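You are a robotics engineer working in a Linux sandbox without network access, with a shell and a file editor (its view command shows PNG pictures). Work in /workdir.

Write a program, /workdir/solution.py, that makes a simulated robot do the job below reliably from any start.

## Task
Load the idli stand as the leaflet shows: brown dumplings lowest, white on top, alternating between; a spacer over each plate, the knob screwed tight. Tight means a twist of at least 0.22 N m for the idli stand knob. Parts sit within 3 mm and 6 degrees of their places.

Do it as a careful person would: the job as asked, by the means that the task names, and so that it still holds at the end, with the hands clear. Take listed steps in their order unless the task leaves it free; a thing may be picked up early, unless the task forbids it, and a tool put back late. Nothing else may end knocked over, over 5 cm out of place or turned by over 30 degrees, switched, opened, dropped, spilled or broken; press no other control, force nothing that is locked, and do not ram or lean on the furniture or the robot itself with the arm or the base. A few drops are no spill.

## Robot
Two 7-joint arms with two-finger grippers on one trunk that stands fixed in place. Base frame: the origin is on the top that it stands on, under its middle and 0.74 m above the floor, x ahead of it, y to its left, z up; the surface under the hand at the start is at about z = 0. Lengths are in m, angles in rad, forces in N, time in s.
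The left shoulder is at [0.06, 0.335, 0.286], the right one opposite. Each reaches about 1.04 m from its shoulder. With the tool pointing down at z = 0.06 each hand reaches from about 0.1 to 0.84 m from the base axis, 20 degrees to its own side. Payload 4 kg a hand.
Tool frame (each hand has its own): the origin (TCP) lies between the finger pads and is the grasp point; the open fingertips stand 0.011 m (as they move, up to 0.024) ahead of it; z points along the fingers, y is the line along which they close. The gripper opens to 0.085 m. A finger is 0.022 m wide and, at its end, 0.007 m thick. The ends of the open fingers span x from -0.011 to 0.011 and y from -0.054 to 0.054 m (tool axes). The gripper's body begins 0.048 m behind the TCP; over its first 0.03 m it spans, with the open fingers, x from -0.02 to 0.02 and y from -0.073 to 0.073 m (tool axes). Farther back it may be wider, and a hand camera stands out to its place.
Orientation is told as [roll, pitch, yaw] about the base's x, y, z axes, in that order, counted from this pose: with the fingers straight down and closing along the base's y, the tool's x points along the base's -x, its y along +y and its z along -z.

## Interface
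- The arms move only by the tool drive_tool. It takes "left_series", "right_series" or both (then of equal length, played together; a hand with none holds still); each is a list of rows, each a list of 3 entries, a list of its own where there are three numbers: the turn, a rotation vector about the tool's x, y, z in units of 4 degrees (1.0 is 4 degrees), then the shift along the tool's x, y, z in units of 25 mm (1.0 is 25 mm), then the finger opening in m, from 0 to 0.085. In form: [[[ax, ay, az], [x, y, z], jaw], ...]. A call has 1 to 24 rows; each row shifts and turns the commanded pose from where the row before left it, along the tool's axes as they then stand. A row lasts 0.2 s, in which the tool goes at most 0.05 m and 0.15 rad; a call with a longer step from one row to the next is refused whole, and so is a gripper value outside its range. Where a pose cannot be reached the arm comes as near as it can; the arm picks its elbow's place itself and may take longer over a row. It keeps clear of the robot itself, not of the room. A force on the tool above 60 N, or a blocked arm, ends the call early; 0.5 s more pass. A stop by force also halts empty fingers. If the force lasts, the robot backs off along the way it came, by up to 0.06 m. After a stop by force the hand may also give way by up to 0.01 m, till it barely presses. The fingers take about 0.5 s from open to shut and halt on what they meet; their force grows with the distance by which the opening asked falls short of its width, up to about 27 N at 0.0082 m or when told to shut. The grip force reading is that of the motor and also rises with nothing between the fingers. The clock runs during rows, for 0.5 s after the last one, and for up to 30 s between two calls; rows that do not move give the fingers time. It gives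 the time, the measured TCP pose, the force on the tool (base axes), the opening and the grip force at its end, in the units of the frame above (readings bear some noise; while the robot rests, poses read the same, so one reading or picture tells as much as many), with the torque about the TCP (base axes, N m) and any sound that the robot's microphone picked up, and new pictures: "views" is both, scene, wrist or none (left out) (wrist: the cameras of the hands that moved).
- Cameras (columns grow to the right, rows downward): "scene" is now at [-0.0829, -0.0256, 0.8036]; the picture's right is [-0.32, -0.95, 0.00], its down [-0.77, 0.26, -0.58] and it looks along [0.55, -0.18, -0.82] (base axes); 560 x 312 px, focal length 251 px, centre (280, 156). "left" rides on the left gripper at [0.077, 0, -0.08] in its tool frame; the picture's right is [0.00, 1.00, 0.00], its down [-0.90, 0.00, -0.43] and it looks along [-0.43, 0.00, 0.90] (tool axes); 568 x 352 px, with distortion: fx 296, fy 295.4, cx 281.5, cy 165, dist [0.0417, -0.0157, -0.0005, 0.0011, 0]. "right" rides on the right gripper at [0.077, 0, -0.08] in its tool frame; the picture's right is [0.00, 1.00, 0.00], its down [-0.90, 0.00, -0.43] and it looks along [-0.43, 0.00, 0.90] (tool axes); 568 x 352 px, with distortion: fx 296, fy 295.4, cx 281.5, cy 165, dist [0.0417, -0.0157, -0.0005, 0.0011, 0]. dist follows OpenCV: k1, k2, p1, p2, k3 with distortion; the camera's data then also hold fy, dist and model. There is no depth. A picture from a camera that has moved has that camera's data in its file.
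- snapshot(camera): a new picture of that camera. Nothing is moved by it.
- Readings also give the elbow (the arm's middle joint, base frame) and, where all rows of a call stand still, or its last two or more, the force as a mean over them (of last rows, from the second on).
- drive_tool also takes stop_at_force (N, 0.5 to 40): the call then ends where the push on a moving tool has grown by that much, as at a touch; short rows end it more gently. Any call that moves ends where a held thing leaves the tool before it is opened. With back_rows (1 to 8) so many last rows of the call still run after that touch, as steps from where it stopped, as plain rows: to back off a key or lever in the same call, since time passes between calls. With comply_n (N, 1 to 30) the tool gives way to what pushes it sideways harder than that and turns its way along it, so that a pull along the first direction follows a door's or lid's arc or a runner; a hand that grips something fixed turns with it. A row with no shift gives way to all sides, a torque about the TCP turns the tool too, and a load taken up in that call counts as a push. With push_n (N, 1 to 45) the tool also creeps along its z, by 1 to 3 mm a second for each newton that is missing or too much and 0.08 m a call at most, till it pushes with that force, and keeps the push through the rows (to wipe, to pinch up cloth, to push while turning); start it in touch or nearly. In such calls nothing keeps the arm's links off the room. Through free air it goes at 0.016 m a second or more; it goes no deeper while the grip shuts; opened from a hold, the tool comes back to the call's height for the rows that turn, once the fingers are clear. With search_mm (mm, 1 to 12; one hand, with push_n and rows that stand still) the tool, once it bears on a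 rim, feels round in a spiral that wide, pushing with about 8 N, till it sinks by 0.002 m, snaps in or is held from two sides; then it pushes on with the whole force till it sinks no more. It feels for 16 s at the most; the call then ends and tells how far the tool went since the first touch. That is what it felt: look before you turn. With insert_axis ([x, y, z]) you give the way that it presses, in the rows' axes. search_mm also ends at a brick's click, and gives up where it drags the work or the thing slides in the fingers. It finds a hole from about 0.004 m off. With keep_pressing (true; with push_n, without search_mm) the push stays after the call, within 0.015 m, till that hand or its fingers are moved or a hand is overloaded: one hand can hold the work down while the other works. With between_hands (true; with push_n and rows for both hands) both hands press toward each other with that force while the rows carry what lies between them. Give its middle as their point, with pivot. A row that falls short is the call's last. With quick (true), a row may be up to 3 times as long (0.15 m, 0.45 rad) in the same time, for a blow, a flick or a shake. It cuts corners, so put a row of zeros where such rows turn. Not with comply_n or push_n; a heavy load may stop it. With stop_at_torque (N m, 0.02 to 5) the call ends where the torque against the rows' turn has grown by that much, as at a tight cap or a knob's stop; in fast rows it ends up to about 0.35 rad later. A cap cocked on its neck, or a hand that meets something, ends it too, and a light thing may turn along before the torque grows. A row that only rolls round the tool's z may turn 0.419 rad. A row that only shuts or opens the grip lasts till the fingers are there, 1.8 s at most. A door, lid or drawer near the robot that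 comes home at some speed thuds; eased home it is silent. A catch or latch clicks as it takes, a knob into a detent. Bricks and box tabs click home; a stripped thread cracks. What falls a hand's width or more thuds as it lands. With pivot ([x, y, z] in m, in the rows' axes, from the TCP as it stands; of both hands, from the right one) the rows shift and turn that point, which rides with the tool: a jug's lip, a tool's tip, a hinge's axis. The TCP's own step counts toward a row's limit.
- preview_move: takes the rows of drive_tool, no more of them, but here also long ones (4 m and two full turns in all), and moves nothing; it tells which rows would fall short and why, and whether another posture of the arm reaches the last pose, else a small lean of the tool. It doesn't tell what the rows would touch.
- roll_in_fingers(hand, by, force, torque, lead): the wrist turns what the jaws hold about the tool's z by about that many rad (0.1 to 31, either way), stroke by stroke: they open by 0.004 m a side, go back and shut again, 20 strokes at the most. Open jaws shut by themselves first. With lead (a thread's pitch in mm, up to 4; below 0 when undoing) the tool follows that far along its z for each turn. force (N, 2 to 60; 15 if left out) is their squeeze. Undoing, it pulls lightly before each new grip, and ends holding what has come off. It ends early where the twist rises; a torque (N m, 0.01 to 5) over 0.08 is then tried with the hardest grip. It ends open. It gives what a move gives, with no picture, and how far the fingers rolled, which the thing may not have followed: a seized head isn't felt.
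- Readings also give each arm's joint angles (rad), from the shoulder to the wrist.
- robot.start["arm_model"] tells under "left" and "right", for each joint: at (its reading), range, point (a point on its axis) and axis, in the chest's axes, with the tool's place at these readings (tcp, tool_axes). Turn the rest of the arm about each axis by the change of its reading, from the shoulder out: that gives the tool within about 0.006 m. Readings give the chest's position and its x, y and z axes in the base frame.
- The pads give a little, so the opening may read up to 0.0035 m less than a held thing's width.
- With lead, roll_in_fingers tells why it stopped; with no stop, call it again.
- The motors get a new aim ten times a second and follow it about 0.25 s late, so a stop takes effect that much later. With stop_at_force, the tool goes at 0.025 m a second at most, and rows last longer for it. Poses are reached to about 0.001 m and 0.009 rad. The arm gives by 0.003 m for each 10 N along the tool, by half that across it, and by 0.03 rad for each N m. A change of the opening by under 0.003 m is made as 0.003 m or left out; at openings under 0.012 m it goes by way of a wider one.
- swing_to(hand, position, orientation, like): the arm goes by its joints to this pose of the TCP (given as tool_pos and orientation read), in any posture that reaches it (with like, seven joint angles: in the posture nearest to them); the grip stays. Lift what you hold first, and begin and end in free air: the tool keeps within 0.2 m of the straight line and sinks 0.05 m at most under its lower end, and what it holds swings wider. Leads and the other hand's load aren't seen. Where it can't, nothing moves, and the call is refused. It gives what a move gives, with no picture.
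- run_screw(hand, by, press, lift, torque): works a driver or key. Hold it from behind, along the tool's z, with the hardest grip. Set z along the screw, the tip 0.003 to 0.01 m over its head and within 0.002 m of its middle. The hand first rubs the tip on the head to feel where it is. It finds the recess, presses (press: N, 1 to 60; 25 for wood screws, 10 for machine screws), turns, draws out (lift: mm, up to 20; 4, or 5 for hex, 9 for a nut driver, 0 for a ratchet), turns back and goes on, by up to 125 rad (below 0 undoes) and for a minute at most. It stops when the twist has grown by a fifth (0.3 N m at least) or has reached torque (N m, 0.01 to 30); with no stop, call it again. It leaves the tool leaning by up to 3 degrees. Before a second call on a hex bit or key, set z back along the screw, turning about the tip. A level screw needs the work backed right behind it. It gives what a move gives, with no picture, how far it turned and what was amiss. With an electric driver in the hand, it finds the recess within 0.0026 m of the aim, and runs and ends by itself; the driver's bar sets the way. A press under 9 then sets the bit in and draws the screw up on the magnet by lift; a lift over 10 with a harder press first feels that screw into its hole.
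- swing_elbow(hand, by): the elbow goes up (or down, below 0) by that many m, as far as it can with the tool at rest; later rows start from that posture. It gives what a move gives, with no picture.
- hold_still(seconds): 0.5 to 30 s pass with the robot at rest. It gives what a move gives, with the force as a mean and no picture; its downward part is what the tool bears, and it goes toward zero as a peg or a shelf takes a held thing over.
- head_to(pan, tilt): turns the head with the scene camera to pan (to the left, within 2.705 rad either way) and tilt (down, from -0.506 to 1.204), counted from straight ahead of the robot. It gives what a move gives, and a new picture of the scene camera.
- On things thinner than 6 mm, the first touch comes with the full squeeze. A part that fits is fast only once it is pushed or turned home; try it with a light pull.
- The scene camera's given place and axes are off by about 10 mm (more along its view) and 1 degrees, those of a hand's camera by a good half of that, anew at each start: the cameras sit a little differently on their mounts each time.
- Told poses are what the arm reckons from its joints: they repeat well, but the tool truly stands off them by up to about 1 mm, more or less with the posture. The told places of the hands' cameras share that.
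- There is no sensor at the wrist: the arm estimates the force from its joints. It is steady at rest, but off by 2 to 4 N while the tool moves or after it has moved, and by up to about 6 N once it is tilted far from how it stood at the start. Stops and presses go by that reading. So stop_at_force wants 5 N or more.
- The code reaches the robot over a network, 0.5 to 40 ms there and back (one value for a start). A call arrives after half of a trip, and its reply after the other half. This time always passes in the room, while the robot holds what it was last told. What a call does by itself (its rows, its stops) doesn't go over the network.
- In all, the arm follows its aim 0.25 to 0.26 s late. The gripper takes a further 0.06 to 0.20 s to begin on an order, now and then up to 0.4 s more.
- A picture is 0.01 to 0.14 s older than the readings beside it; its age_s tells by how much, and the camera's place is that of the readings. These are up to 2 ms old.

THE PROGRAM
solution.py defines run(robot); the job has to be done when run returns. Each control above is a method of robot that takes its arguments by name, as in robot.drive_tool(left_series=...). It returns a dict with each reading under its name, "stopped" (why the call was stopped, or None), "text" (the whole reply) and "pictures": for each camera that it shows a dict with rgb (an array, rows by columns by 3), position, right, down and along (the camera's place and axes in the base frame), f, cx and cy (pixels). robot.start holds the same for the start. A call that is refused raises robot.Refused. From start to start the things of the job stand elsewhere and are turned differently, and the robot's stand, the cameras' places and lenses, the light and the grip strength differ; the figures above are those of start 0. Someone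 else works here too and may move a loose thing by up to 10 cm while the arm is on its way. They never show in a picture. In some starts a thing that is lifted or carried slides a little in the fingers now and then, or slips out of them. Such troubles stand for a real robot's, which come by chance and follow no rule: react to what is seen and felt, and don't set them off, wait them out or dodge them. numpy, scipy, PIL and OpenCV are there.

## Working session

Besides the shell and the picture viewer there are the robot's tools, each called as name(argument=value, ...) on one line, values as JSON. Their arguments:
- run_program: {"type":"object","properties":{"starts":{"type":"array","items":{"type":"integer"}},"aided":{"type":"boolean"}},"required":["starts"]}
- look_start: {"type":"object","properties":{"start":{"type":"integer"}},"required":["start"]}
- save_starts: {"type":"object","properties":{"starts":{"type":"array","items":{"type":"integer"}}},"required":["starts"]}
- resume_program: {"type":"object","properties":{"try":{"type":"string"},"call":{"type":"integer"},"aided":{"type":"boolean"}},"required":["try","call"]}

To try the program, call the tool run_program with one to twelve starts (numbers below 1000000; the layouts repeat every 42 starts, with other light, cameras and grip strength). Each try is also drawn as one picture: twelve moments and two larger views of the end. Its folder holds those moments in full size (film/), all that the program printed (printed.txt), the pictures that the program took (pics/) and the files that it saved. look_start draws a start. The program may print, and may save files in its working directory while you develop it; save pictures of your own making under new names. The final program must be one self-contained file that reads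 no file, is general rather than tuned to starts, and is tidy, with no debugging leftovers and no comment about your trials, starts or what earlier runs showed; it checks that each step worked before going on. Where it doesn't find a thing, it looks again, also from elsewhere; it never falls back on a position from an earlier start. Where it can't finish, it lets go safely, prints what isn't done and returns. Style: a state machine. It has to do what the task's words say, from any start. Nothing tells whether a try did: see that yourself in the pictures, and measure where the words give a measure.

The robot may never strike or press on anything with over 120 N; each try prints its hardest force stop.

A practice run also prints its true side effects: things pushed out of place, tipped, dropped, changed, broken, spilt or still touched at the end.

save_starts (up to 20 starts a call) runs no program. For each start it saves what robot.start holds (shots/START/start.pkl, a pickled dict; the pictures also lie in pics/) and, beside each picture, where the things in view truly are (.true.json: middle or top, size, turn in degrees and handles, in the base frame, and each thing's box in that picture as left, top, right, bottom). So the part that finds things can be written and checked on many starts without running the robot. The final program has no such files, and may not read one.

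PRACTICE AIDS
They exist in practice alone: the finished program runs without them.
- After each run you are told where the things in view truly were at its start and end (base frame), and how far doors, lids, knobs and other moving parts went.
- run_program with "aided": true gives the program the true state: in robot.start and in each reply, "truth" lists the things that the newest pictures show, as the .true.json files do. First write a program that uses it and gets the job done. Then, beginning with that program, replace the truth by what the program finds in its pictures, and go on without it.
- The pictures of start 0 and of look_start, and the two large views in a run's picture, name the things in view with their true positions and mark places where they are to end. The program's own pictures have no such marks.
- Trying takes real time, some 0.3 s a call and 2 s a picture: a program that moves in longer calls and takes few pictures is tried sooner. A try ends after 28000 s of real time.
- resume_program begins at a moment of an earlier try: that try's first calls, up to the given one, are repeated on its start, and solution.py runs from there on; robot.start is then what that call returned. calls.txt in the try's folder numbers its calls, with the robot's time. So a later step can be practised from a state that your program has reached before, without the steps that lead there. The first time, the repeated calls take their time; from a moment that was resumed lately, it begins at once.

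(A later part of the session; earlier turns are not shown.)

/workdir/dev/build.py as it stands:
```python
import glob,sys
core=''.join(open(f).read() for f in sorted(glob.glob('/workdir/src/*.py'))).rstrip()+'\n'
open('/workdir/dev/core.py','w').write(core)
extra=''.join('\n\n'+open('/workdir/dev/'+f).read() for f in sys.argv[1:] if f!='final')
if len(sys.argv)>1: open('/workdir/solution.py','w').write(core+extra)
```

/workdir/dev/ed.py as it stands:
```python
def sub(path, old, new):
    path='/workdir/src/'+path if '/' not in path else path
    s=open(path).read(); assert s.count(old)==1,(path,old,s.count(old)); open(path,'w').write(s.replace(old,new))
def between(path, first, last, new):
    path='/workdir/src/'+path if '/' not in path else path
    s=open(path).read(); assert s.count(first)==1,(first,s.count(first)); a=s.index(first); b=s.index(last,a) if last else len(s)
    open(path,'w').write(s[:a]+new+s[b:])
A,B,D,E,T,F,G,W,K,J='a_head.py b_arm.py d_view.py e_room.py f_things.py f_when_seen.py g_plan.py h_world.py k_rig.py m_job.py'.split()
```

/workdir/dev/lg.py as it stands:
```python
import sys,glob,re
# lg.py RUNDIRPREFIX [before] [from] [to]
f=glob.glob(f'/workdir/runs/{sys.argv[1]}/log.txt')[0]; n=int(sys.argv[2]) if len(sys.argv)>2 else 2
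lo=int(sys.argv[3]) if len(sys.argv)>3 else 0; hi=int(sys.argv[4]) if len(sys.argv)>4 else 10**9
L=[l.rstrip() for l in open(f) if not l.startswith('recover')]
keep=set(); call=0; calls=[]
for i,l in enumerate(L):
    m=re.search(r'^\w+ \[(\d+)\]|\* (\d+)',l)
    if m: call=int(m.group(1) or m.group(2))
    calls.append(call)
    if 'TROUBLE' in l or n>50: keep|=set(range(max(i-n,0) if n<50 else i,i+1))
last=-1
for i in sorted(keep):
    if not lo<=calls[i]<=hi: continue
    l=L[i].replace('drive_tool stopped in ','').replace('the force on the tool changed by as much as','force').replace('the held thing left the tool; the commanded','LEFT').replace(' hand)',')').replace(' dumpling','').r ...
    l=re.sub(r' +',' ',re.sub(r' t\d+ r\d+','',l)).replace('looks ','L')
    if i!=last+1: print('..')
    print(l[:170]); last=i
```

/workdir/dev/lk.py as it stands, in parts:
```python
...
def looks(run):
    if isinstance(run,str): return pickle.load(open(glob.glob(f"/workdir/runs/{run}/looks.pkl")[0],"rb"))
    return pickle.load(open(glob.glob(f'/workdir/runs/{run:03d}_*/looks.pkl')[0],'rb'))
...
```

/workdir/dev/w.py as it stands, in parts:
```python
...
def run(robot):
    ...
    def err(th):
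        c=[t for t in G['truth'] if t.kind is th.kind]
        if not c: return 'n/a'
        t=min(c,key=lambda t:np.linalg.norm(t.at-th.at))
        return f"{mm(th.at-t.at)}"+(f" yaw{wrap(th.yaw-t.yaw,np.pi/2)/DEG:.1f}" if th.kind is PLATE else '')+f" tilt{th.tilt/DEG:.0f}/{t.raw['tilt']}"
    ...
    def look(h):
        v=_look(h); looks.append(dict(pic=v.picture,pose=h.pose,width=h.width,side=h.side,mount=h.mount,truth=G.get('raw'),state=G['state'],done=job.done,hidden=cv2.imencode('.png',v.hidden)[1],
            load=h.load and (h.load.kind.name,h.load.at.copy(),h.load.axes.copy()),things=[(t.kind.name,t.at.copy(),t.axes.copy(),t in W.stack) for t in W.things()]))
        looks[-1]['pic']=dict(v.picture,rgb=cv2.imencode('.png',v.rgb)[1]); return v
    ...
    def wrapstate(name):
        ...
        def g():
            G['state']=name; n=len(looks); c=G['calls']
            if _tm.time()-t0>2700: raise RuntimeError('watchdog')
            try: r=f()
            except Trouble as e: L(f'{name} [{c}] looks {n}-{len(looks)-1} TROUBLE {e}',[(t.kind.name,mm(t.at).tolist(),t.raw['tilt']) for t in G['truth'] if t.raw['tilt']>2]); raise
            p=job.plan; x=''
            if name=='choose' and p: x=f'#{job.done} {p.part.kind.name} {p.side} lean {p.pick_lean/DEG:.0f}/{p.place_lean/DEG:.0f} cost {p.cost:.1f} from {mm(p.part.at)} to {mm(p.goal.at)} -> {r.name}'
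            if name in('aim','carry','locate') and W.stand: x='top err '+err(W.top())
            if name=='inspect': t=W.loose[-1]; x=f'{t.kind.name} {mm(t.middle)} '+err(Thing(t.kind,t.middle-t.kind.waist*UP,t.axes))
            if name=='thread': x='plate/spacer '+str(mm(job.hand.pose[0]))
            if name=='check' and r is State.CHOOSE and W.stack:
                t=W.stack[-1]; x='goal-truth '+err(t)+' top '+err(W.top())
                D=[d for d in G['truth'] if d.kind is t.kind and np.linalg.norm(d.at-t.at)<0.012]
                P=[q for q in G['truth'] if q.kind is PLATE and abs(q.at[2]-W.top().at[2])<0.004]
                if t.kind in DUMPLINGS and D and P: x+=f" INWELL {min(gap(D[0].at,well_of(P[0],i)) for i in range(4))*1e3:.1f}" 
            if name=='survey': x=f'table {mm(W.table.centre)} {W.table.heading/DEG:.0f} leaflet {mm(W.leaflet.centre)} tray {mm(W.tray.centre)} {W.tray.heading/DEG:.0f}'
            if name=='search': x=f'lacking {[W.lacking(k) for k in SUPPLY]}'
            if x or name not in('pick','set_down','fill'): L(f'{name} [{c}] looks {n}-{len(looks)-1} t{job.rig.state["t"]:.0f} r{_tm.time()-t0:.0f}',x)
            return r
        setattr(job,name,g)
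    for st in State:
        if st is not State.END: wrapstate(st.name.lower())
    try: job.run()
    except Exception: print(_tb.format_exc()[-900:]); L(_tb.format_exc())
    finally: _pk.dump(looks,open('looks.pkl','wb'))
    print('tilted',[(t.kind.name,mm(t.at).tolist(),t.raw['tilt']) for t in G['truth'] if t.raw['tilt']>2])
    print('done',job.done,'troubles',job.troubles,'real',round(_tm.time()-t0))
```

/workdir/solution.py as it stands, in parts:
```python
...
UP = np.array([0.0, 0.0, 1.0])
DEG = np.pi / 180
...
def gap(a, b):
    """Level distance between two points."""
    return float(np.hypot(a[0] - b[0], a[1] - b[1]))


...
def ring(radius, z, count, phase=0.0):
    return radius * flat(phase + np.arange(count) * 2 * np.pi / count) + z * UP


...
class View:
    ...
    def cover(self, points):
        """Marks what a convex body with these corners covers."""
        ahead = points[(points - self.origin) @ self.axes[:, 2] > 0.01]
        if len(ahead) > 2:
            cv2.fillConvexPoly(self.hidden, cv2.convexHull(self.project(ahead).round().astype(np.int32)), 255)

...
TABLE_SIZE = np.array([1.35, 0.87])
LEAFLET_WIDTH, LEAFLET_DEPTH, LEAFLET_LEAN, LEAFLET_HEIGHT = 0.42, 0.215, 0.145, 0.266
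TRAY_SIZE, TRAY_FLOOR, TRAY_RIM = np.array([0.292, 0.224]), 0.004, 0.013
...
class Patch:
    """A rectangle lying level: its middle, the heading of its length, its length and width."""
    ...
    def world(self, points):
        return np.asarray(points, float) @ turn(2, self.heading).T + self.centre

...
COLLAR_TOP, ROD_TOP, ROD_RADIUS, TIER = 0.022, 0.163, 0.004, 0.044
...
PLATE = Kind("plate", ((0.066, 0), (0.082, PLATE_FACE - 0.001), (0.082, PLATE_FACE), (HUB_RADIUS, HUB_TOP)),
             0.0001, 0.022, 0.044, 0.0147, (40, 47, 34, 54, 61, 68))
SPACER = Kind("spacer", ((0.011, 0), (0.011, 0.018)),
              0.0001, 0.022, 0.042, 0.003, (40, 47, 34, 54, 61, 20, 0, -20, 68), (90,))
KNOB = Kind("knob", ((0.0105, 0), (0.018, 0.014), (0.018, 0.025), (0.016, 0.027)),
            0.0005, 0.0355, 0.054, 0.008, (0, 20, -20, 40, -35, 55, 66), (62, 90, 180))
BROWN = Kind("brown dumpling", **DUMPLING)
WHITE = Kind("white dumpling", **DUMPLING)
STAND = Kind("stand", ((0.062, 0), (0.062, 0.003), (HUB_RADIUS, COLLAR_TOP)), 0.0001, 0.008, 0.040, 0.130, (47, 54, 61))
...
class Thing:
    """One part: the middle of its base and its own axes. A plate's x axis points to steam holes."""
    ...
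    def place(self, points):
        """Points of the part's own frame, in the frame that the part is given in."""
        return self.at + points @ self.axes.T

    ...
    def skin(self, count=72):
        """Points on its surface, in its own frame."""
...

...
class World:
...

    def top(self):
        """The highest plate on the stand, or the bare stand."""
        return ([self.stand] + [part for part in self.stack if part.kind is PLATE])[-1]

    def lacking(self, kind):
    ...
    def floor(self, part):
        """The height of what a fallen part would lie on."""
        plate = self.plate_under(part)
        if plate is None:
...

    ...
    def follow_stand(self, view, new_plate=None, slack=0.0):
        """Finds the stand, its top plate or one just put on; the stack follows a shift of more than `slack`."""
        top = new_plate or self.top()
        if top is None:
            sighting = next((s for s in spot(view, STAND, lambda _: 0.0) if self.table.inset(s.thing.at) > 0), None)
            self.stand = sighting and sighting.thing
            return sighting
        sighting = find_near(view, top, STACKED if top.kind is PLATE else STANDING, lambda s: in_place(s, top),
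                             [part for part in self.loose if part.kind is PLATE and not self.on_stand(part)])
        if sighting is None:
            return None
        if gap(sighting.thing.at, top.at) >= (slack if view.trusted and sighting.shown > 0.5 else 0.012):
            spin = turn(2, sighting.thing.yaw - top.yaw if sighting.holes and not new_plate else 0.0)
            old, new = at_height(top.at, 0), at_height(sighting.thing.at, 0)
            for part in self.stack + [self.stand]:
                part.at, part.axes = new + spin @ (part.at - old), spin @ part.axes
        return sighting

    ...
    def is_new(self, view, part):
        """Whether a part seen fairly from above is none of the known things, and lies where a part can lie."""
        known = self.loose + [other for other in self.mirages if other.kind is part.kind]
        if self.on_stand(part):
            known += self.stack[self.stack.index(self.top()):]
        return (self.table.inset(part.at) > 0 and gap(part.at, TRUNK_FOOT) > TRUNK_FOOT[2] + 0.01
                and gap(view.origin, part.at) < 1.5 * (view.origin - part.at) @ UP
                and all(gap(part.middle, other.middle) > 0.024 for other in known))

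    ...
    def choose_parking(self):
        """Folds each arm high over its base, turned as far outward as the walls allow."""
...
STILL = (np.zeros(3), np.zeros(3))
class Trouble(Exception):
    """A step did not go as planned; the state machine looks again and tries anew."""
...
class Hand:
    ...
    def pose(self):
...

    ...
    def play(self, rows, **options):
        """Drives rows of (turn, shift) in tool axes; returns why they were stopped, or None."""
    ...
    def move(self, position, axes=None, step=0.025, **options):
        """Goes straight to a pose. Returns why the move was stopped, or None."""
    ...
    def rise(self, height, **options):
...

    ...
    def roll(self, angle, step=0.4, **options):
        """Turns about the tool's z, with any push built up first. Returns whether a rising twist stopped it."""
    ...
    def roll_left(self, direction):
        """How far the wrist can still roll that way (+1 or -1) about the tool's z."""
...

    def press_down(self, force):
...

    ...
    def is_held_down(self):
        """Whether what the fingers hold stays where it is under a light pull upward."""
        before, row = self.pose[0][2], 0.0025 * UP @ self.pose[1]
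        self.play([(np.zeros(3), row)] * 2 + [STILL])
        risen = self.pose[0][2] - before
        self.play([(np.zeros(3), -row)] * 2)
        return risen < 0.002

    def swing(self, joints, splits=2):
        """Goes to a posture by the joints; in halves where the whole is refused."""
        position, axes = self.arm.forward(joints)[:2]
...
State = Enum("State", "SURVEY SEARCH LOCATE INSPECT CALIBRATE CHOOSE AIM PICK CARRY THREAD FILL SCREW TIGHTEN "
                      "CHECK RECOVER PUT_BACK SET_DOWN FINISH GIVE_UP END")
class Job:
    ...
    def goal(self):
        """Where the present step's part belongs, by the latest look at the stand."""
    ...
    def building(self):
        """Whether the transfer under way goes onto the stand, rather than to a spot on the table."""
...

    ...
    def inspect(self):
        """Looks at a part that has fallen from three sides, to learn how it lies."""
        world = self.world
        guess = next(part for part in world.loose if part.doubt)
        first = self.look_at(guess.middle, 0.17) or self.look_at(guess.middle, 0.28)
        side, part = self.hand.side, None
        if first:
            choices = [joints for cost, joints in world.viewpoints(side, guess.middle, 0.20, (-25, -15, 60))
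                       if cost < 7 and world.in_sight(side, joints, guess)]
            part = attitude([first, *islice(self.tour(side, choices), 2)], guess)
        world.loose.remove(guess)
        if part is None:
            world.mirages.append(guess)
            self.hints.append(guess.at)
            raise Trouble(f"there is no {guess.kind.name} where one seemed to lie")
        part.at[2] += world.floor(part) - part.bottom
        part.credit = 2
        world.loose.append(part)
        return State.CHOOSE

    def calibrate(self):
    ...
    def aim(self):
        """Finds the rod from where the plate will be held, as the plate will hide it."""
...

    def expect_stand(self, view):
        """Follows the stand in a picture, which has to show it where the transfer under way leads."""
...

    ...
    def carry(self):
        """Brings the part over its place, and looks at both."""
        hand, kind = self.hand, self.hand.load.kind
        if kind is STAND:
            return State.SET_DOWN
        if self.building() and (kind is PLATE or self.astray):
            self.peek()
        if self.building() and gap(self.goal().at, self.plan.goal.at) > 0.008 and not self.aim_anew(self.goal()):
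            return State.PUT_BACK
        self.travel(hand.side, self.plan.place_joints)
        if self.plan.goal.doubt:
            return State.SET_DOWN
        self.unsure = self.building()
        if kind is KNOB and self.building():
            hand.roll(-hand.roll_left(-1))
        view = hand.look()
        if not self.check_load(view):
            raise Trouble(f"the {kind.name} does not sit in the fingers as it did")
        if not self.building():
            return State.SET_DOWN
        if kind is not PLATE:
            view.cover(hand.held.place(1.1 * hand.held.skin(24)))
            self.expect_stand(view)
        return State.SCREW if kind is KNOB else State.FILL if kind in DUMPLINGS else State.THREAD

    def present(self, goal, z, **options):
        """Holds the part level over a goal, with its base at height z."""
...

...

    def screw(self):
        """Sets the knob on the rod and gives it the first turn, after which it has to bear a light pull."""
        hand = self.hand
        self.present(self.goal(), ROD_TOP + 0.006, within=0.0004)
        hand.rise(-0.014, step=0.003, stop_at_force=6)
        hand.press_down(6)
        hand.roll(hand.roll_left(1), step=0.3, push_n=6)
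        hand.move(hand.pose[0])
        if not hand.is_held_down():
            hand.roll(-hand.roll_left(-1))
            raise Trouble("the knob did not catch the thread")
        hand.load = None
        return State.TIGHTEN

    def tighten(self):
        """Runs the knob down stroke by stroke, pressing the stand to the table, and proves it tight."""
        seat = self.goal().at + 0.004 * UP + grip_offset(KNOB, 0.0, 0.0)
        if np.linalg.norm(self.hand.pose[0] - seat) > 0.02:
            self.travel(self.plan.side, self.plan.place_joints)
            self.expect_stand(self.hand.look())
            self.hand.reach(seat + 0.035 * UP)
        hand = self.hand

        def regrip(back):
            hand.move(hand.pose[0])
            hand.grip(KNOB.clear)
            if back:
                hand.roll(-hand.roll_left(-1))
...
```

View /workdir/dev/m1.png

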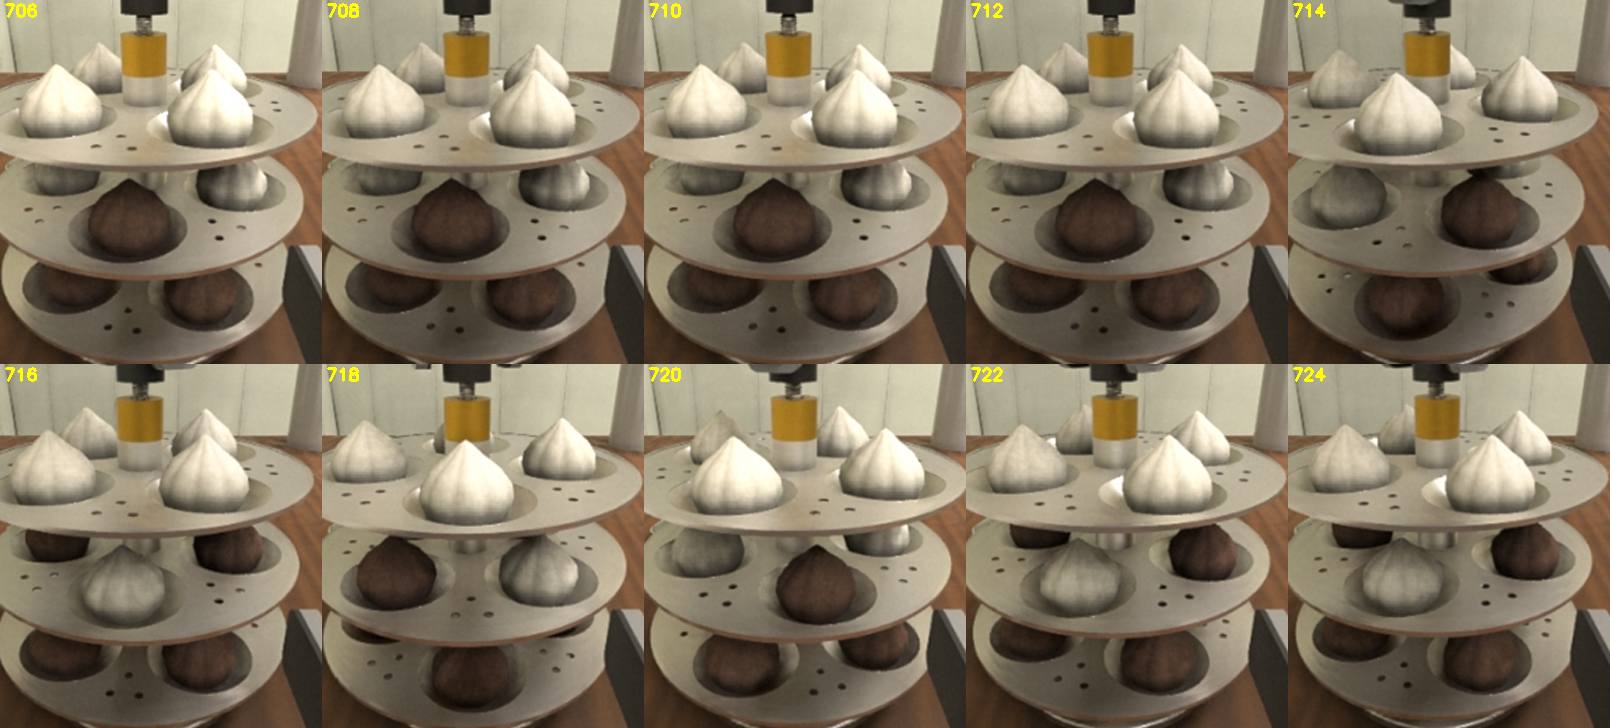

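```bash
cd /workdir/dev; cat st.py; cat dry.py; cat kn1.py; grep -h -B3 -A1 "^screw" ../runs/04[237]_*/log.txt | grep -E "carry|\*|screw" | cut -c1-190 | sed 's/drive_tool stopped in//; s/the force on the tool changed by as much as//' 
```

```text
"""state(run, look) -> Job with fake hands in the world of that look"""
import re,pickle,os
from dry import *
import lk
def state(run,i,start=None):
    ls=lk.looks(run); l=ls[i]; s=start or int(run.split('start')[1])
    st=pickle.load(open(f'/workdir/shots/{s}/start.pkl','rb'))
    W=World({h:Arm(st,h) for h in SIDES})
    t=[x for x in open(f'/workdir/runs/{run}/log.txt') if x.startswith('survey') and 'table' in x][-1]
    n=[float(x) for x in re.findall(r'-?\d+\.?\d*',t.split('table')[1])]
    W.table=Patch(np.array(n[:3])/1e3,n[3]*DEG,TABLE_SIZE); W.leaflet=Patch(np.array(n[4:7])/1e3,n[3]*DEG,np.array([LEAFLET_WIDTH,LEAFLET_DEPTH])); W.tray=Patch(np.array(n[7:10])/1e3,n[10]*DEG,TRAY_SIZE)
    W.choose_parking()
    for nme,a,x,stk in l['things']:
        t=Thing(lk.KINDS[nme],a,x)
        if t.kind is STAND: W.stand=t
        else: (W.stack if stk else W.loose).append(t)
    job=fake(W); job.done=len(W.stack)
    return job,ls
import sys,time,os
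os.environ['OMP_NUM_THREADS']='1'; os.environ['OPENBLAS_NUM_THREADS']='1'
sys.path.insert(0,'/workdir/dev'); os.chdir('/workdir/dev')
from lay import *
np.set_printoptions(precision=3,suppress=True,linewidth=200)
class FH(Hand):
    def __init__(s,side,arm,j): s.side=side; s.arm=arm; s.j=j; s.load=None; s.mount=np.zeros(6); s.w=0.085; s.swings=0
    joints=property(lambda s:s.j); pose=property(lambda s:s.arm.forward(s.j)[:2]); width=property(lambda s:s.w)
    def swing(s,j): s.j=j; s.swings+=1
def cached(s):
    f=f'/tmp/lay{s}.pkl'
    if not os.path.exists(f):
        st,W=world(s); pickle.dump(({k:st[k] for k in('arm_model','chest position')},[(p.centre,p.heading,p.size) for p in(W.table,W.leaflet,W.tray)],[(t.kind.name,t.at,t.axes) for t in W.loose+[W.stand]]),open(f,'wb'))
    st,P,T=pickle.load(open(f,'rb')); W=World({h:Arm(st,h) for h in SIDES}); K={k.name:k for k in(PLATE,SPACER,KNOB,BROWN,WHITE,STAND)}
    W.table,W.leaflet,W.tray=[Patch(*p) for p in P]; T=[Thing(K[n],a,x) for n,a,x in T]; W.stand=T[-1]; W.loose=T[:-1]
    W.choose_parking()
    D=[t for t in W.loose if t.kind in DUMPLINGS]
    P=W.tray.local([t.at for t in D])[:,:2]; G=np.c_[(np.round(P[:,0]/0.0685-0.5)+0.5),np.round(P[:,1]/0.0685)]*0.0685
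    W.tray.centre=W.tray.world(np.r_[(P-G).mean(0)+0.003,0])
    for x in (-1.5,-0.5,0.5,1.5):
        for y in (-1,0,1):
            p=W.tray.world((x*0.0685,y*0.0685,0.004))
            if all(gap(p,t.at)>0.035 for t in D): W.loose.append(Thing(BROWN if W.lacking(BROWN)>0 else WHITE,p))
    rng=np.random.default_rng(s); made=[]
    for k in (PLATE,SPACER,KNOB):
        while W.lacking(k)>0:
            t=Thing(k,W.stand.at.copy()); S=np.array(W.free_spots(t,t.at,40)); S=S[W.table.local(S)[:,1]<0.15]; t.at=S[rng.integers(len(S))]; W.loose.append(t); made.append(k.name)
    return W,made
def mk(s):
    W,made=cached(s); return fake(W),made
def fake(W):
    job=Job.__new__(Job)
    class R: pass
    job.rig=R(); job.rig.hands={h:FH(h,W.arms[h],W.parked[h]) for h in SIDES}
    job.world=W; job.hand=job.rig.hands['right']; job.plan=None; job.done=job.tries=job.fumbles=job.troubles=0; job.hints=[]; job.cut_off=[]; job.forget=lambda p:None; job.written_off=99; job.unsure=job.astray=job.tight=False
    return job
def dry(s,verbose=False):
    job,made=mk(s); W=job.world; t0=time.time(); out=[]; worst=0; sides=''
    while job.done<len(RECIPE) and job.tries<3 and len(out)<8:
        try:
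            t1=time.time(); job.choose(); p=job.plan
            if verbose: print(job.done,p.part.kind.name,p.side,round(p.pick_lean/DEG),round(p.cost,1),p.part.at,p.goal.at,round(time.time()-t1,1))
            job.travel(p.side,p.pick_joints); h=job.hand
            pos,ax=h.pose; h.load=p.part.seen_from(pos-W.hover(p.part)*UP,ax); h.w=p.part.kind.width
            if p.part is W.stand: W.stand.at=p.goal.at; out.append('stand'); h.load=None; h.w=.085; h.j=p.place_joints; continue
            W.loose.remove(p.part)
            try: job.travel(p.side,p.place_joints)
            except Trouble: W.loose.append(p.part); raise
            finally: h.load=None; h.w=0.085
            worst=max(worst,p.cost); sides+=p.side[0]
            if job.building(): W.stack.append(p.goal); job.done+=1; job.tries=0
            else: W.loose.append(p.goal); out.append(f'stage#{job.done}:{p.part.kind.name[:5]}')
        except Trouble as e: job.tries+=1; out.append(f'!#{job.done}:{str(e)[:14]}')
    print(s,'OK ' if job.done==len(RECIPE) else 'FAIL',f'{time.time()-t0:.0f}s worst {worst:.1f} sw {sum(h.swings for h in job.rig.hands.values())}',sides,W.stand.at[:2],*out,made or '',flush=True)
if __name__=='__main__':
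    A=[int(a) for a in sys.argv[1:] if a.isdigit()]
    if 'v' in sys.argv: dry(A[0],True)
    else:
        from multiprocessing import Pool
        with Pool(2) as P: P.map(dry,A or range(30),1)
import pickle as _pk
def run(robot):
    np.set_printoptions(precision=1,suppress=True,linewidth=200)
    mm=lambda v:(np.asarray(v)*1e3).round(1)
    st=_pk.load(open('/workdir/shots/50/start.pkl','rb'))
    class R:
        Refused=robot.Refused; start={**st,**robot.start}
        def __getattr__(s,n): return getattr(robot,n)
    rig=Rig(R()); h=rig.hands['right']; h.opening=0.0
    h.load=Thing(KNOB,np.array([0,0,0.031]),np.diag([1.,-1,-1]))
    def axis():
        r=robot.snapshot(camera='right'); T=[t['centre'] for t in r['truth'] if 'stand' in t['name']]
        return np.array(T[0]),[t['centre'] for t in r['truth'] if 'knob' in t['name']]
    c,k=axis(); print(c,k)
    for off in ((4,0),(-4,0),(0,3),(0,-3),(3,0),(-3,0),(2,0),(-2,0),(0,2),(0,-2),(0,0)):
        h.roll(-h.roll_left(-1)); h.roll(1.2)
        ax=tool_axes(bearing((0,0),h.pose[1][:,0]),0.0)
        h.reach(at_height(c,ROD_TOP+0.006)+np.r_[off,0]/1e3,ax,h.load.at,within=0.0004)
        o=f'{off} at {mm(h.held.at-at_height(c,ROD_TOP))}'
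        s=h.rise(-0.014,step=0.003,stop_at_force=6); o+=f' stop {mm(h.held.at-at_height(c,ROD_TOP))}'
        h.press_down(6); o+=f' press {mm(h.held.at-at_height(c,ROD_TOP))}'
        h.roll(h.roll_left(1),step=0.3,push_n=6); o+=f' rolled {mm(h.held.at-at_height(c,ROD_TOP))}'
        h.move(h.pose[0]); z=h.pose[0][2]; f=h.reading('ft_force')
        h.rise(0.0035,step=0.002); up=h.pose[0][2]-z; o+=f' pull {mm(up)} dF {h.reading("ft_force")-f}'
        h.rise(-0.0035,step=0.002)
        h.roll(-h.roll_left(-1),step=0.3); o+=f' back {mm(h.held.at-at_height(c,ROD_TOP))}'
        s=h.rise(0.02,step=0.003,stop_at_force=9)
        c2,k=axis(); print(o,'stopped' if s else '',mm(c2-c),flush=True); c=c2
        if s: h.move(h.pose[0]); break
carry [520] looks 104-104 t869 r592 top err [ 1.  -0.7 -0. ] yaw0.5 tilt0/0
     * 526  row 5 (right hand):    [225.8 197.7 191.8] F [0.8, 0.4, -0.4] Tz 0.08 w 0.0356 21.9
screw [523] looks 105-104 t884 r610 
carry [556] looks 106-106 t940 r619 top err [-0.9 -0.8 -0. ] yaw0.1 tilt0/0
     * 562  row 5 (left hand):  w  [667.2  58.5 192.3] F [0.8, -2.7, 0.6] Tz -0.17 w 0.0357 25.5
screw [560] looks 107-106 t955 r636 
carry [598] looks 132-132 t1112 r732 top err [-0.9  0.  -0. ] yaw-0.7 tilt0/0
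     * 607  row 5 (right hand):    [357.7 190.7 192.9] F [-0.4, -0.6, 0.3] Tz -0.01 w 0.0357 40.7
screw [602] looks 133-132 t1128 r753 
carry [611] looks 139-139 t1080 r728 top err [ 0.6  1.1 -0. ] yaw-0.1 tilt0/0
     * 617  row 5 (right hand):    [334.3 129.  191.8] F [-0.1, -1.3, 4.6] Tz -0.04 w 0.0356 24.8
screw [615] looks 140-139 t1093 r742 
carry [562] looks 113-113 t921 r654 top err [ 0.1 -0.8 -0. ] yaw-0.1 tilt0/0
     * 567  row 5 (right hand):    [564.5  -1.9 191.6] F [3.1, 2.1, -1.0] Tz 0.1 w 0.0356 44.3
screw [565] looks 114-113 t935 r676 
carry [558] looks 97-97 t932 r633 top err [ 2.6 -0.1 -0. ] yaw-0.0 tilt0/0
     * 566  row 5 (right hand):    [358.3 129.4 192.4] F [1.9, 0.5, 0.3] Tz -0.05 w 0.0356 36.9
screw [561] looks 98-97 TROUBLE the knob did not catch the thread []
     * 571  row 2 (right hand):    [358.3 125.9 192.3] F [1.4, -4.5, -4.8] Tz -0.08 w 0.0356 36.9
carry [642] looks 111-111 t1101 r743 top err [ 1.  -0.7 -0. ] yaw-0.2 tilt0/0
     * 651  row 5 (right hand):    [272.3 194.  194. ] F [0.5, 0.2, -0.8] Tz 0.1 w 0.0352 31.7
screw [646] looks 112-111 TROUBLE the knob did not catch the thread []
carry [657] looks 113-113 t1136 r779 top err [ 1.7 -0.4 -0. ] yaw-0.2 tilt0/0
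     * 666  row 4 (right hand):    [272.5 196.4 194.5] F [0.3, 1.6, -0.3] Tz 0.01 w 0.0352 31.4
screw [661] looks 114-113 t1152 r798 
carry [519] looks 103-103 t874 r631 top err [ 0.7  0.7 -0. ] yaw-0.1 tilt0/0
     * 528  row 4 (right hand):    [312.1 169.8 192.2] F [-0.3, -0.6, -0.1] Tz 0.28 w 0.0356 26.2
screw [523] looks 104-103 t890 r646 
carry [1048] looks 110-110 t1468 r1067 top err [-0.6 -0.7 -0. ] yaw-0.6 tilt0/0
     * 1057  row 5 (left hand):  w  [ 308.1 -259.7  192.9] F [-0.9, 0.7, 1.3] Tz 0.04 w 0.0351 27.5
screw [1052] looks 111-110 t1484 r1089 
carry [693] looks 142-142 t1252 r829 top err [ 0.1  1.1 -0. ] yaw0.0 tilt0/0
     * 702  row 5 (left hand):  w  [ 315.5 -266.9  193.1] F [-3.2, -0.2, 4.2] Tz 0.14 w 0.0352 27.8
screw [697] looks 143-142 TROUBLE the knob did not catch the thread []
carry [708] looks 144-144 t1288 r862 top err [ 0.1  0.6 -0. ] yaw0.0 tilt0/0
     * 716  row 5 (left hand):  w  [ 315.9 -268.9  192.2] F [-1.7, 1.0, 4.8] Tz 0.01 w 0.0352 27.9
screw [711] looks 145-144 t1304 r877 
carry [588] looks 116-116 t1038 r695 top err [-0.5  1.7 -0. ] yaw-0.3 tilt0/0
     * 597  row 4 (right hand):    [266.6 105.3 193.7] F [-0.5, -0.9, 1.3] Tz 0.19 w 0.0357 40.9
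screw [592] looks 117-116 TROUBLE the knob did not catch the thread []
carry [605] looks 118-118 t1084 r730 top err [-0.1  1.6 -0. ] yaw-0.7 tilt0/0
     * 613  row 5 (right hand):    [270.3 106.4 192.3] F [4.0, 1.1, 0.4] Tz 0.38 w 0.0357 41.0
screw [610] looks 119-118 t1100 r746 
carry [640] looks 106-106 t1090 r733 top err [-2.3  0.7 -0. ] yaw0.2 tilt0/0
     * 645  row 5 (right hand):    [351.9 233.7 193.5] F [-0.9, -1.8, 0.8] Tz -0.03 w 0.0356 41.7
screw [643] looks 107-106 TROUBLE the knob did not catch the thread []
carry [653] looks 108-108 t1131 r773 top err [-1.7  0.1 -0. ] yaw-0.2 tilt0/0
     * 662  row 5 (right hand):    [349.3 231.9 193.3] F [0.8, -1.0, 0.8] Tz -0.12 w 0.0361 41.9
screw [657] looks 109-108 TROUBLE the knob did not catch the thread []
carry [670] looks 110-110 t1174 r807 top err [-1.9  0.4 -0. ] yaw-0.2 tilt0/0
     * 676  row 4 (right hand):    [350.1 232.4 191.2] F [-1.0, -1.5, 1.6] Tz 0.07 w 0.0353 42.0
screw [674] looks 111-110 TROUBLE the knob did not catch the thread []
carry [706] looks 117-117 t1237 r853 top err [-1.2  0.9 -0. ] yaw0.5 tilt0/0
     * 711  row 5 (right hand):    [349.3 233.1 191.9] F [0.0, 0.1, 2.5] Tz -0.08 w 0.0353 41.5
screw [709] looks 118-117 t1254 r869 
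carry [527] looks 101-101 t871 r636 top err [ 0.5 -0.4 -0. ] yaw-0.3 tilt0/0
     * 533  row 5 (left hand):  w  [ 357.9 -162.1  192.3] F [3.2, -2.9, -1.1] Tz -0.1 w 0.0357 30.7
screw [531] looks 102-101 t888 r659 
carry [440] looks 90-90 t744 r549 top err [-0.5 -0.8 -0. ] yaw-0.1 tilt0/0
     * 448  row 5 (right hand):    [548.6 -39.3 192.5] F [0.0, 0.9, 0.8] Tz -0.09 w 0.0357 19.7
screw [443] looks 91-90 t763 r573 
carry [622] looks 123-123 t1040 r716 top err [ 0.8 -1.2 -0. ] yaw0.1 tilt0/0
     * 630  row 5 (right hand):    [539.9 -99.3 192.2] F [0.9, 0.1, 0.5] Tz -0.06 w 0.0356 28.9
screw [625] looks 124-123 t1058 r739 
carry [571] looks 110-110 t929 r683 top err [ 1.1  1.  -0. ] yaw-0.8 tilt0/0
     * 577  row 5 (left hand):  w  [509.3 179.4 192.6] F [-2.7, -2.4, 0.7] Tz 0.04 w 0.0355 22.8
screw [574] looks 111-110 t946 r700 
carry [687] looks 139-139 t1252 r835 top err [ 0.9  0.3 -0. ] yaw-0.1 tilt0/0
     * 696  row 4 (right hand):    [309.3 186.7 192.7] F [-2.5, -1.4, 2.1] Tz 0.03 w 0.0356 36.7
screw [691] looks 140-139 t1271 r851 
```

```bash
cd /workdir/dev; ./py lg.py 047_start19 99 0 330 | cut -c1-160
```

```text
survey [0] L0-1 table [291. 196. 0.] 270 leaflet [623.5 136. 0. ] tray [ 314.9 -109.6 0. ] 94
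search [12] L2-4 lacking [0, 0, 0, 0, 0]
choose [20] L5-4 #0 plate left lean 47/47 cost 1.3 from [214.5 396.7 0. ] to [261.3 177.4 22. ] -> CALIBRATE
 mount [-0.4, 0.86, -0.43] [ 0.5 -4.7 -3.7] scatter 0.29 [12, 12, 12, 12, 12, 12, 12]
calibrate [20] L5-12
choose [41] L13-12 #0 plate left lean 47/47 cost 1.3 from [214.5 396.7 0. ] to [261.3 177.4 22. ] -> SEARCH
search [41] L13-14 lacking [0, 0, 0, 0, 0]
choose [45] L15-14 #0 plate left lean 47/47 cost 1.4 from [214.5 396.7 0. ] to [268. 178.4 22. ] -> AIM
aim [45] L15-15 TROUBLE the stand is not where it was []
choose [50] L16-15 #0 spacer right lean 40/40 cost 3.5 from [103.8 92.7 0. ] to [-26.1 113.8 0. ] -> CALIBRATE
 mount [-0.38, 0.33, 0.06] [ 3.5 0.7 -10.4] scatter 0.40 [12, 12, 12, 12, 12, 12, 12]
calibrate [50] L16-23
choose [68] L24-23 #0 spacer right lean 40/40 cost 3.5 from [103.8 92.7 0. ] to [-26.8 114.7 0. ] -> PICK
 part err [-0.6 1.1 -0. ] 
 hold 0.0221 32.4
 load 25 True before [-0.8 0.1 0.4] after [-0.6 0.5 0.4] w 0.0221 31.8
carry [76] L25-25 top err [-1.4 0.8 0. ] 
 * 82 row 10 (right): force [-20.2 115.5 28.1] F [1.1, -1.3, 3.4] Tz 0.22 w 0.0221 32.0
choose [86] L27-26 #0 plate right lean 47/47 cost 0.6 from [214.5 396.7 0. ] to [192.6 136.8 22. ] -> AIM
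aim [86] L27-27 top err [-0.7 1. 0. ] 
 part err [-0.7 1.2 -0. ] yaw-0.2 
 hold 0.0221 32.2
 load 30 True before [-1.2 1.4 -0.2] yaw-0.0 after [-0.7 1.7 -0.8] yaw-0.0 tilt1/0 w 0.0221 31.6
carry [97] L29-30 top err [-0.7 1. 0. ] 
 * 107 row 6 (right): force [202.9 134.7 190.5] F [0.7, 0.8, 0.1] Tz 0.44 w 0.0221 31.5
 * 109 row 22 (right): force [202.4 134.6 61.3] F [0.3, -1.0, 2.7] Tz 0.3 w 0.0221 32.2
thread [102] L31-30 plate/spacer [202.9 133.6 227.9]
check [112] L31-31 goal-truth [-1. 0.6 -0. ] yaw0.1 top [-1. 0.6 -0. ] yaw0.1 
choose [113] L32-31 #1 spacer right lean 40/40 cost 2.1 from [-26.5 114. 0. ] to [193. 136.6 48. ] -> PICK
 part err [-0.7 0.9 0. ] 
 hold 0.0221 31.9
 load 33 True before [-0.5 1. -0.5] after [-0.8 1.3 -0.5] w 0.0221 32.2
carry [120] L33-33 top err [-1. 0.4 -0. ] yaw-0.3 
 * 125 row 6 (right): force [199.7 133.7 179.9] F [1.5, -0.3, 3.9] Tz 0.49 w 0.0221 31.3
 * 131 row 6 (right): force [200.3 133.6 179.7] F [1.0, -0.1, 3.2] Tz 0.31 w 0.0221 31.5
 * 137 row 6 (right): force [199.5 133.3 179.2] F [0.3, 0.5, 1.1] Tz 0.2 w 0.0221 31.5
 * 139 row 18 (right): force [200.2 133.3 76.3] F [0.7, -0.5, 3.3] Tz 0.31 w 0.0221 32.2
thread [123] L34-33 plate/spacer [200.1 132.9 216.4]
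check [142] L34-34 goal-truth [-1.2 1.1 0. ] top [-1.2 1.1 -0. ] yaw0.1 
choose [143] L35-34 #2 brown right lean 0/0 cost 3.3 from [242.9 -9.6 4. ] to [205.4 180.4 24. ] -> PICK
 part err [-0.4 1. -0.5] 
 * 152 row 7 (right): LEFT [242.5 -7.8 34.2] F [1.6, 0.9, 1.6] Tz 0.37 w 0.0351 0.1
 hold 0.0343 0.8
 load 36 True before [-0.8 1.2 -0.5] after [-0.9 1.5 -1.1] w 0.0348 0.8
carry [161] L36-36 top err [-1.5 0.9 -0. ] yaw0.0 
 seen off [ 0.1 -0.2] 0.2 sup 1.00 shown 1.00 pleats 0.57
check [173] L38-38 goal-truth [-1.9 1.2 -0.5] top [-1.5 1. -0. ] yaw0.1 INWELL 0.4
choose [174] L39-38 #3 brown right lean -10/-10 cost 3.5 from [377.5 4.8 4. ] to [148.3 148.6 24. ] -> PICK
 part err [-0.3 1.6 -0.5] 
 hold 0.0343 0.7
 load 40 True before [-0.7 0.6 -0.3] after [-1.1 1. -0.5] w 0.0343 1.4
carry [186] L40-40 top err [-0.5 0.6 -0. ] yaw0.0 
 seen off [0.3 0.4] 0.5 sup 1.00 shown 1.00 pleats 0.70
check [196] L42-42 goal-truth [-1.7 -0.9 -0.5] top [-0.5 0.5 -0. ] yaw0.0 INWELL 1.8
choose [197] L43-42 #4 brown right lean 10/10 cost 2.8 from [317.5 -68.8 4. ] to [180.8 91.2 24. ] -> PICK
 part err [-0.7 1.3 -0.5] 
 hold 0.0335 0.9
 load 44 True before [-0.3 1.5 0.5] after [-0.1 2.3 0.1] w 0.0335 1.4
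carry [208] L44-44 top err [-1.5 1.2 -0. ] yaw0.1 
 seen off [-1.2 -1. ] 1.6 sup 1.00 shown 1.00 pleats 0.58
check [217] L46-46 goal-truth [-0.2 2.2 -0.5] top [-1.6 1.4 -0. ] yaw0.1 INWELL 1.5
choose [218] L47-46 #5 brown right lean 10/10 cost 3.1 from [ 321.6 -136.7 4. ] to [236.7 123.8 24. ] -> PICK
 part err [-0.2 0.6 -0.5] 
 hold 0.0335 1.3
 load 48 True before [-0.5 1.6 0.2] after [-0.5 2. -0.2] w 0.0335 1.7
carry [230] L48-48 top err [-1.5 0.9 -0. ] yaw0.1 
 seen off [0.8 0.4] 0.9 sup 1.00 shown 1.00 pleats 0.41
check [240] L50-50 goal-truth [-1.2 0.4 -0.5] top [-1.4 1. -0. ] yaw0.1 INWELL 0.7
choose [241] L51-50 #6 plate right lean 40/40 cost 0.4 from [428.7 379.2 0. ] to [192.6 136. 66. ] -> AIM
aim [241] L51-51 top err [-1.1 1. -0. ] yaw0.1 
 part err [0.1 1.5 0. ] yaw0.7 
 hold 0.0216 31.9
 load 54 True before [-0.5 1.3 -0.5] yaw-0.2 after [-0.3 1.5 -0.6] yaw0.0 w 0.0216 32.1
carry [251] L53-54 top err [-1.1 1. -0. ] yaw0.1 
 * 258 row 6 (right): force [198.9 135.3 190.8] F [1.3, -0.2, 0.2] Tz 0.15 w 0.0213 31.7
 * 260 row 15 (right): force [199.1 135. 105.4] F [1.4, 0.9, 3.2] Tz 0.49 w 0.0213 31.8
thread [256] L55-54 plate/spacer [199.5 134.5 227.7]
check [263] L55-55 TROUBLE plate of tier 2 has to be set right []
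choose [267] L56-55 #6 plate right lean 40/40 cost 0.1 from [193.3 135.8 66. ] to [193.3 135.8 66. ] -> AIM
aim [267] L56-56 TROUBLE the stand is not where it was []
choose [272] L57-56 #6 plate right lean 40/40 cost 0.1 from [193.3 135.8 66. ] to [193.3 135.8 66. ] -> LOCATE
locate [272] L57-59 TROUBLE the stand is not found []
choose [281] L60-59 #6 plate right lean 40/40 cost 0.1 from [193.3 135.8 66. ] to [193.3 135.8 66. ] -> LOCATE
locate [281] L60-62 TROUBLE the stand is not found []
choose [290] L63-62 #6 plate right lean 40/40 cost 0.1 from [193.3 135.8 66. ] to [193.3 135.8 66. ] -> LOCATE
locate [290] L63-65 TROUBLE the stand is not found []
choose [299] L66-65 #6 plate right lean 40/40 cost 0.1 from [193.3 135.8 66. ] to [193.3 135.8 66. ] -> LOCATE
locate [299] L66-68 TROUBLE the stand is not found []
choose [308] L69-68 #6 plate right lean 40/40 cost 0.1 from [193.3 135.8 66. ] to [193.3 135.8 66. ] -> LOCATE
locate [308] L69-71 TROUBLE the stand is not found []
choose [317] L72-71 #6 plate right lean 40/40 cost 0.1 from [193.3 135.8 66. ] to [193.3 135.8 66. ] -> LOCATE
locate [317] L72-74 TROUBLE the stand is not found []
choose [326] L75-74 #6 plate right lean 40/40 cost 0.1 from [193.3 135.8 66. ] to [193.3 135.8 66. ] -> LOCATE
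locate [326] L75-77 TROUBLE the stand is not found []
```

```bash
cd /workdir/dev; cat > /tmp/e.py <<'E'
from ed import *
sub(W,'''    def top(self):
        """The highest plate on the stand, or the bare stand."""
        return ([self.stand] + [part for part in self.stack if part.kind is PLATE])[-1]
''','''    def mounted(self):
        """The stand and all that is on it, in its place or not."""
        return [self.stand, *self.stack, *filter(self.on_stand, self.loose)] if self.stand else []

    def top(self):
        """The highest plate on the stand, or the bare stand."""
        return next((part for part in reversed(self.mounted()) if part.kind is PLATE), self.stand)
''')
sub(W,'''            for part in self.stack + [self.stand]:
                part.at, part.axes = new''','''            for part in self.mounted():
                part.at, part.axes = new''')
sub(W,'''            known += self.stack[self.stack.index(self.top()):]
''','''            known += [other for other in self.stack if other.at[2] >= self.top().at[2]]
''')
sub(J,'''        if part is None:
            world.mirages.append(guess)
            self.hints.append(guess.at)
            raise Trouble(f"there is no {guess.kind.name} where one seemed to lie")
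        part.at[2] += world.floor(part) - part.bottom
        part.credit = 2
        world.loose.append(part)
        return State.CHOOSE
''','''        if part is None:
            world.mirages.append(guess)
            self.hints.append(guess.at)
        else:
            part.at[2] += world.floor(part) - part.bottom
            part.credit = 2
            world.loose.append(part)
        return State.CHOOSE
''')
sub(J,'''        if kind is KNOB and self.building():
            hand.roll(-hand.roll_left(-1))
        view = hand.look()
''','''        if kind is KNOB and self.building():
            hand.roll(np.pi - hand.roll_left(-1))
        view = hand.look()
''')
between(J,'    def screw(self):','    def tighten(self):','''    def screw(self):
        """Sets the knob on the rod and gives it the first turn, after which it has to bear a light pull.

        A second look, half a turn from the first one, evens out the camera's error.
        """
        hand, first = self.hand, self.goal().at
        hand.roll(-hand.roll_left(-1))
        view = hand.look()
        view.cover(hand.held.place(1.1 * hand.held.skin(24)))
        self.expect_stand(view)
        middle = (first + self.goal().at) / 2
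        if gap(first, middle) > 0.004:
            raise Trouble("the stand is not where it was")
        for offset in (np.zeros(3), *ring(0.002, 0, 3), *ring(0.003, 0, 3, 60 * DEG)):
            self.present(Thing(KNOB, middle + offset), ROD_TOP + 0.006, within=0.0004)
            hand.rise(-0.014, step=0.003, stop_at_force=6)
            hand.press_down(6)
            hand.roll(hand.roll_left(1), step=0.3, push_n=6)
            hand.move(hand.pose[0])
            if hand.is_held_down():
                hand.load = None
                return State.TIGHTEN
            hand.rise(0.008)
            hand.roll(-hand.roll_left(-1))
        raise Trouble("the knob did not catch the thread")

''')
sub(K,'''        before, row = self.pose[0][2], 0.0025 * UP @ self.pose[1]
        self.play([(np.zeros(3), row)] * 2 + [STILL])
        risen = self.pose[0][2] - before
        self.play([(np.zeros(3), -row)] * 2)
        return risen < 0.002
''','''        before, row = self.pose[0][2], 0.0025 * UP @ self.pose[1]
        self.play([(np.zeros(3), row)] * 2 + [STILL])
        held = self.pose[0][2] - before < 0.002
        if held:
            self.play([(np.zeros(3), -row)] * 2)
        self.aim = self.pose[0], self.aim[1]
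        return held
''')
sub('./w.py',"    try: job.run()\n","""    if RESUME:
        import re
        run_,i,first,side=RESUME; ls=_pk.load(open(f'/workdir/runs/{run_}/looks.pkl','rb')); l=ls[i]
        t=[x for x in open(f'/workdir/runs/{run_}/log.txt') if x.startswith('survey') and 'table' in x][-1]; log.write(t)
        n=[float(x) for x in re.findall(r'-?\\d+\\.?\\d*',t.split('table')[1])]
        W.table=Patch(np.array(n[:3])/1e3,n[3]*DEG,TABLE_SIZE); W.leaflet=Patch(np.array(n[4:7])/1e3,n[3]*DEG,np.array([LEAFLET_WIDTH,LEAFLET_DEPTH])); W.tray=Patch(np.array(n[7:10])/1e3,n[10]*DEG,TRAY_SIZE)
        W.choose_parking(); KK={k.name:k for k in(PLATE,SPACER,KNOB,BROWN,WHITE,STAND)}
        for nme,a,x,stk in l['things']:
            t=Thing(KK[nme],a,x,credit=2)
            if t.kind is STAND: W.stand=t
            else: (W.stack if stk else W.loose).append(t)
        for q in ls[:i+1]: job.rig.hands[q['side']].mount=q['mount']
        job.done=len(W.stack); job.hand=job.rig.hands[side]; job.unsure=first=='CHECK'
        job.survey=lambda: State[first]
    try: job.run()
""")
sub('./w.py',"            if name=='thread':","            if name=='screw': x='2nd top err '+err(W.top())\n            if name=='thread':")
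sub('./build.py',"if len(sys.argv)>1:","extra+=f\"\\nRESUME={os.environ.get('RESUME','None')}\\n\" if 'w.py' in sys.argv else ''\nif len(sys.argv)>1:")
sub('./build.py',"import glob,sys","import glob,sys,os")
E
./py /tmp/e.py; RESUME="('047_start19',54,'CHECK','right')" ./py build.py w.py; tail -3 ../solution.py; sed -n 260,268p ../runs/047_start19/calls.txt
```

```text
    print('done',job.done,'troubles',job.troubles,'real',round(_tm.time()-t0))

RESUME=('047_start19',54,'CHECK','right')
260 465.4 s drive_tool
261 466.7 s drive_tool
262 468.2 s drive_tool
263 469.5 s drive_tool
264 469.6 s snapshot
265 470.6 s drive_tool
266 471.4 s drive_tool
267 472.3 s drive_tool
268 473.6 s swing_to
```

resume_program(try="047_start19", call=263, aided=true)

```text
start 19: the program ran to its end; ended at 1642 s after 463 calls; force stops 0; side effects: none; picture: runs/050_start19/film.png
truly, at the start (base frame, m): idli stand foot middle [0.267, 0.178, 0.081], turned 88.0 degrees; idli plate middle [0.221, 0.4, 0.013], turned -101.0 degrees; ragi dumpling middle [0.243, -0.009, 0.021], turned -85.0 degrees; ragi dumpling middle [0.317, -0.072, 0.021], turned -48.0 degrees; ragi dumpling middle [0.39, -0.134, 0.021], turned -11.0 degrees; ragi dumpling middle [0.26, -0.213, 0.021], turned 26.0 degrees; idli plate middle [0.431, 0.379, 0.013], turned -88.0 degrees; brass spacer middle [0.103, 0.093, 0.009], turned -98.0 degrees; ragi dumpling middle [0.379, 0.002, 0.021], turned 63.0 degrees; rice dumpling middle [0.249, -0.077, 0.021], turned 100.0 degrees; ragi dumpling middle [0.322, -0.139, 0.021], turned 137.0 degrees; rice dumpling middle [0.395, -0.202, 0.021], turned 174.0 degrees; idli plate middle [0.356, 0.658, 0.013], turned 89.0 degrees; brass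 spacer middle [0.445, 0.133, 0.009], turned -35.0 degrees; rice dumpling middle [0.311, -0.004, 0.021], turned -149.0 degrees; rice dumpling middle [0.384, -0.066, 0.021], turned -112.0 degrees
truly, at the end (base frame, m): idli stand foot middle [0.196, 0.135, 0.081], turned 92.0 degrees; idli plate middle [0.196, 0.134, 0.035], turned -61.0 degrees; brass spacer middle [0.086, -0.01, 0.009], turned 105.0 degrees; ragi dumpling middle [0.209, 0.178, 0.041], turned -105.0 degrees; ragi dumpling middle [0.182, 0.089, 0.041], turned -78.0 degrees; ragi dumpling middle [0.175, 0.173, 0.085], turned -31.0 degrees; ragi dumpling middle [0.218, 0.094, 0.085], turned -50.0 degrees; idli plate middle [0.196, 0.134, 0.079], turned -16.0 degrees; ragi dumpling middle [0.153, 0.147, 0.041], turned -137.0 degrees; ragi dumpling middle [0.24, 0.122, 0.041], turned 108.0 degrees; rice dumpling middle [0.395, -0.202, 0.021], turned 174.0 degrees; idli plate middle [0.196, 0.134, 0.123], turned -61.0 degrees; rice dumpling middle [0.384, -0.066, 0.021], turned -112.0 degrees; rice dumpling middle [0.254, -0.145, 0.021], turned -75.0 degrees; rice dumpling middle [0.328, -0.207, 0.021], turned -38.0 degrees; idli stand knob middle [0.117, -0.121, 0.015], turned -54.0 degrees
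CHECK: plate of tier 2 has to be set right
CHECK: plate of tier 3 has to be set right
CHOOSE: no way found to place spacer of tier 3
CHOOSE: no way found to place spacer of tier 3
CHOOSE: no way found to place spacer of tier 3
CHOOSE: no way found to place spacer of tier 3
CHOOSE: no way found to place spacer of tier 3
CHOOSE: no way found to place spacer of tier 3
CHOOSE: no way found to place spacer of tier 3
CHOOSE: no way found to place spacer of tier 3
CHOOSE: no way found to place spacer of tier 3
CHOOSE: no way found to place spacer of tier 3
CHOOSE: no way found to place spacer of tier 3
CHOOSE: no way found to place spacer of tier 3
CHOOSE: no way found to place spacer of tier 3
Not done: spacer of tier 3 and the 5 steps after it.
tilted []
done 13 troubles 15 real 876
```

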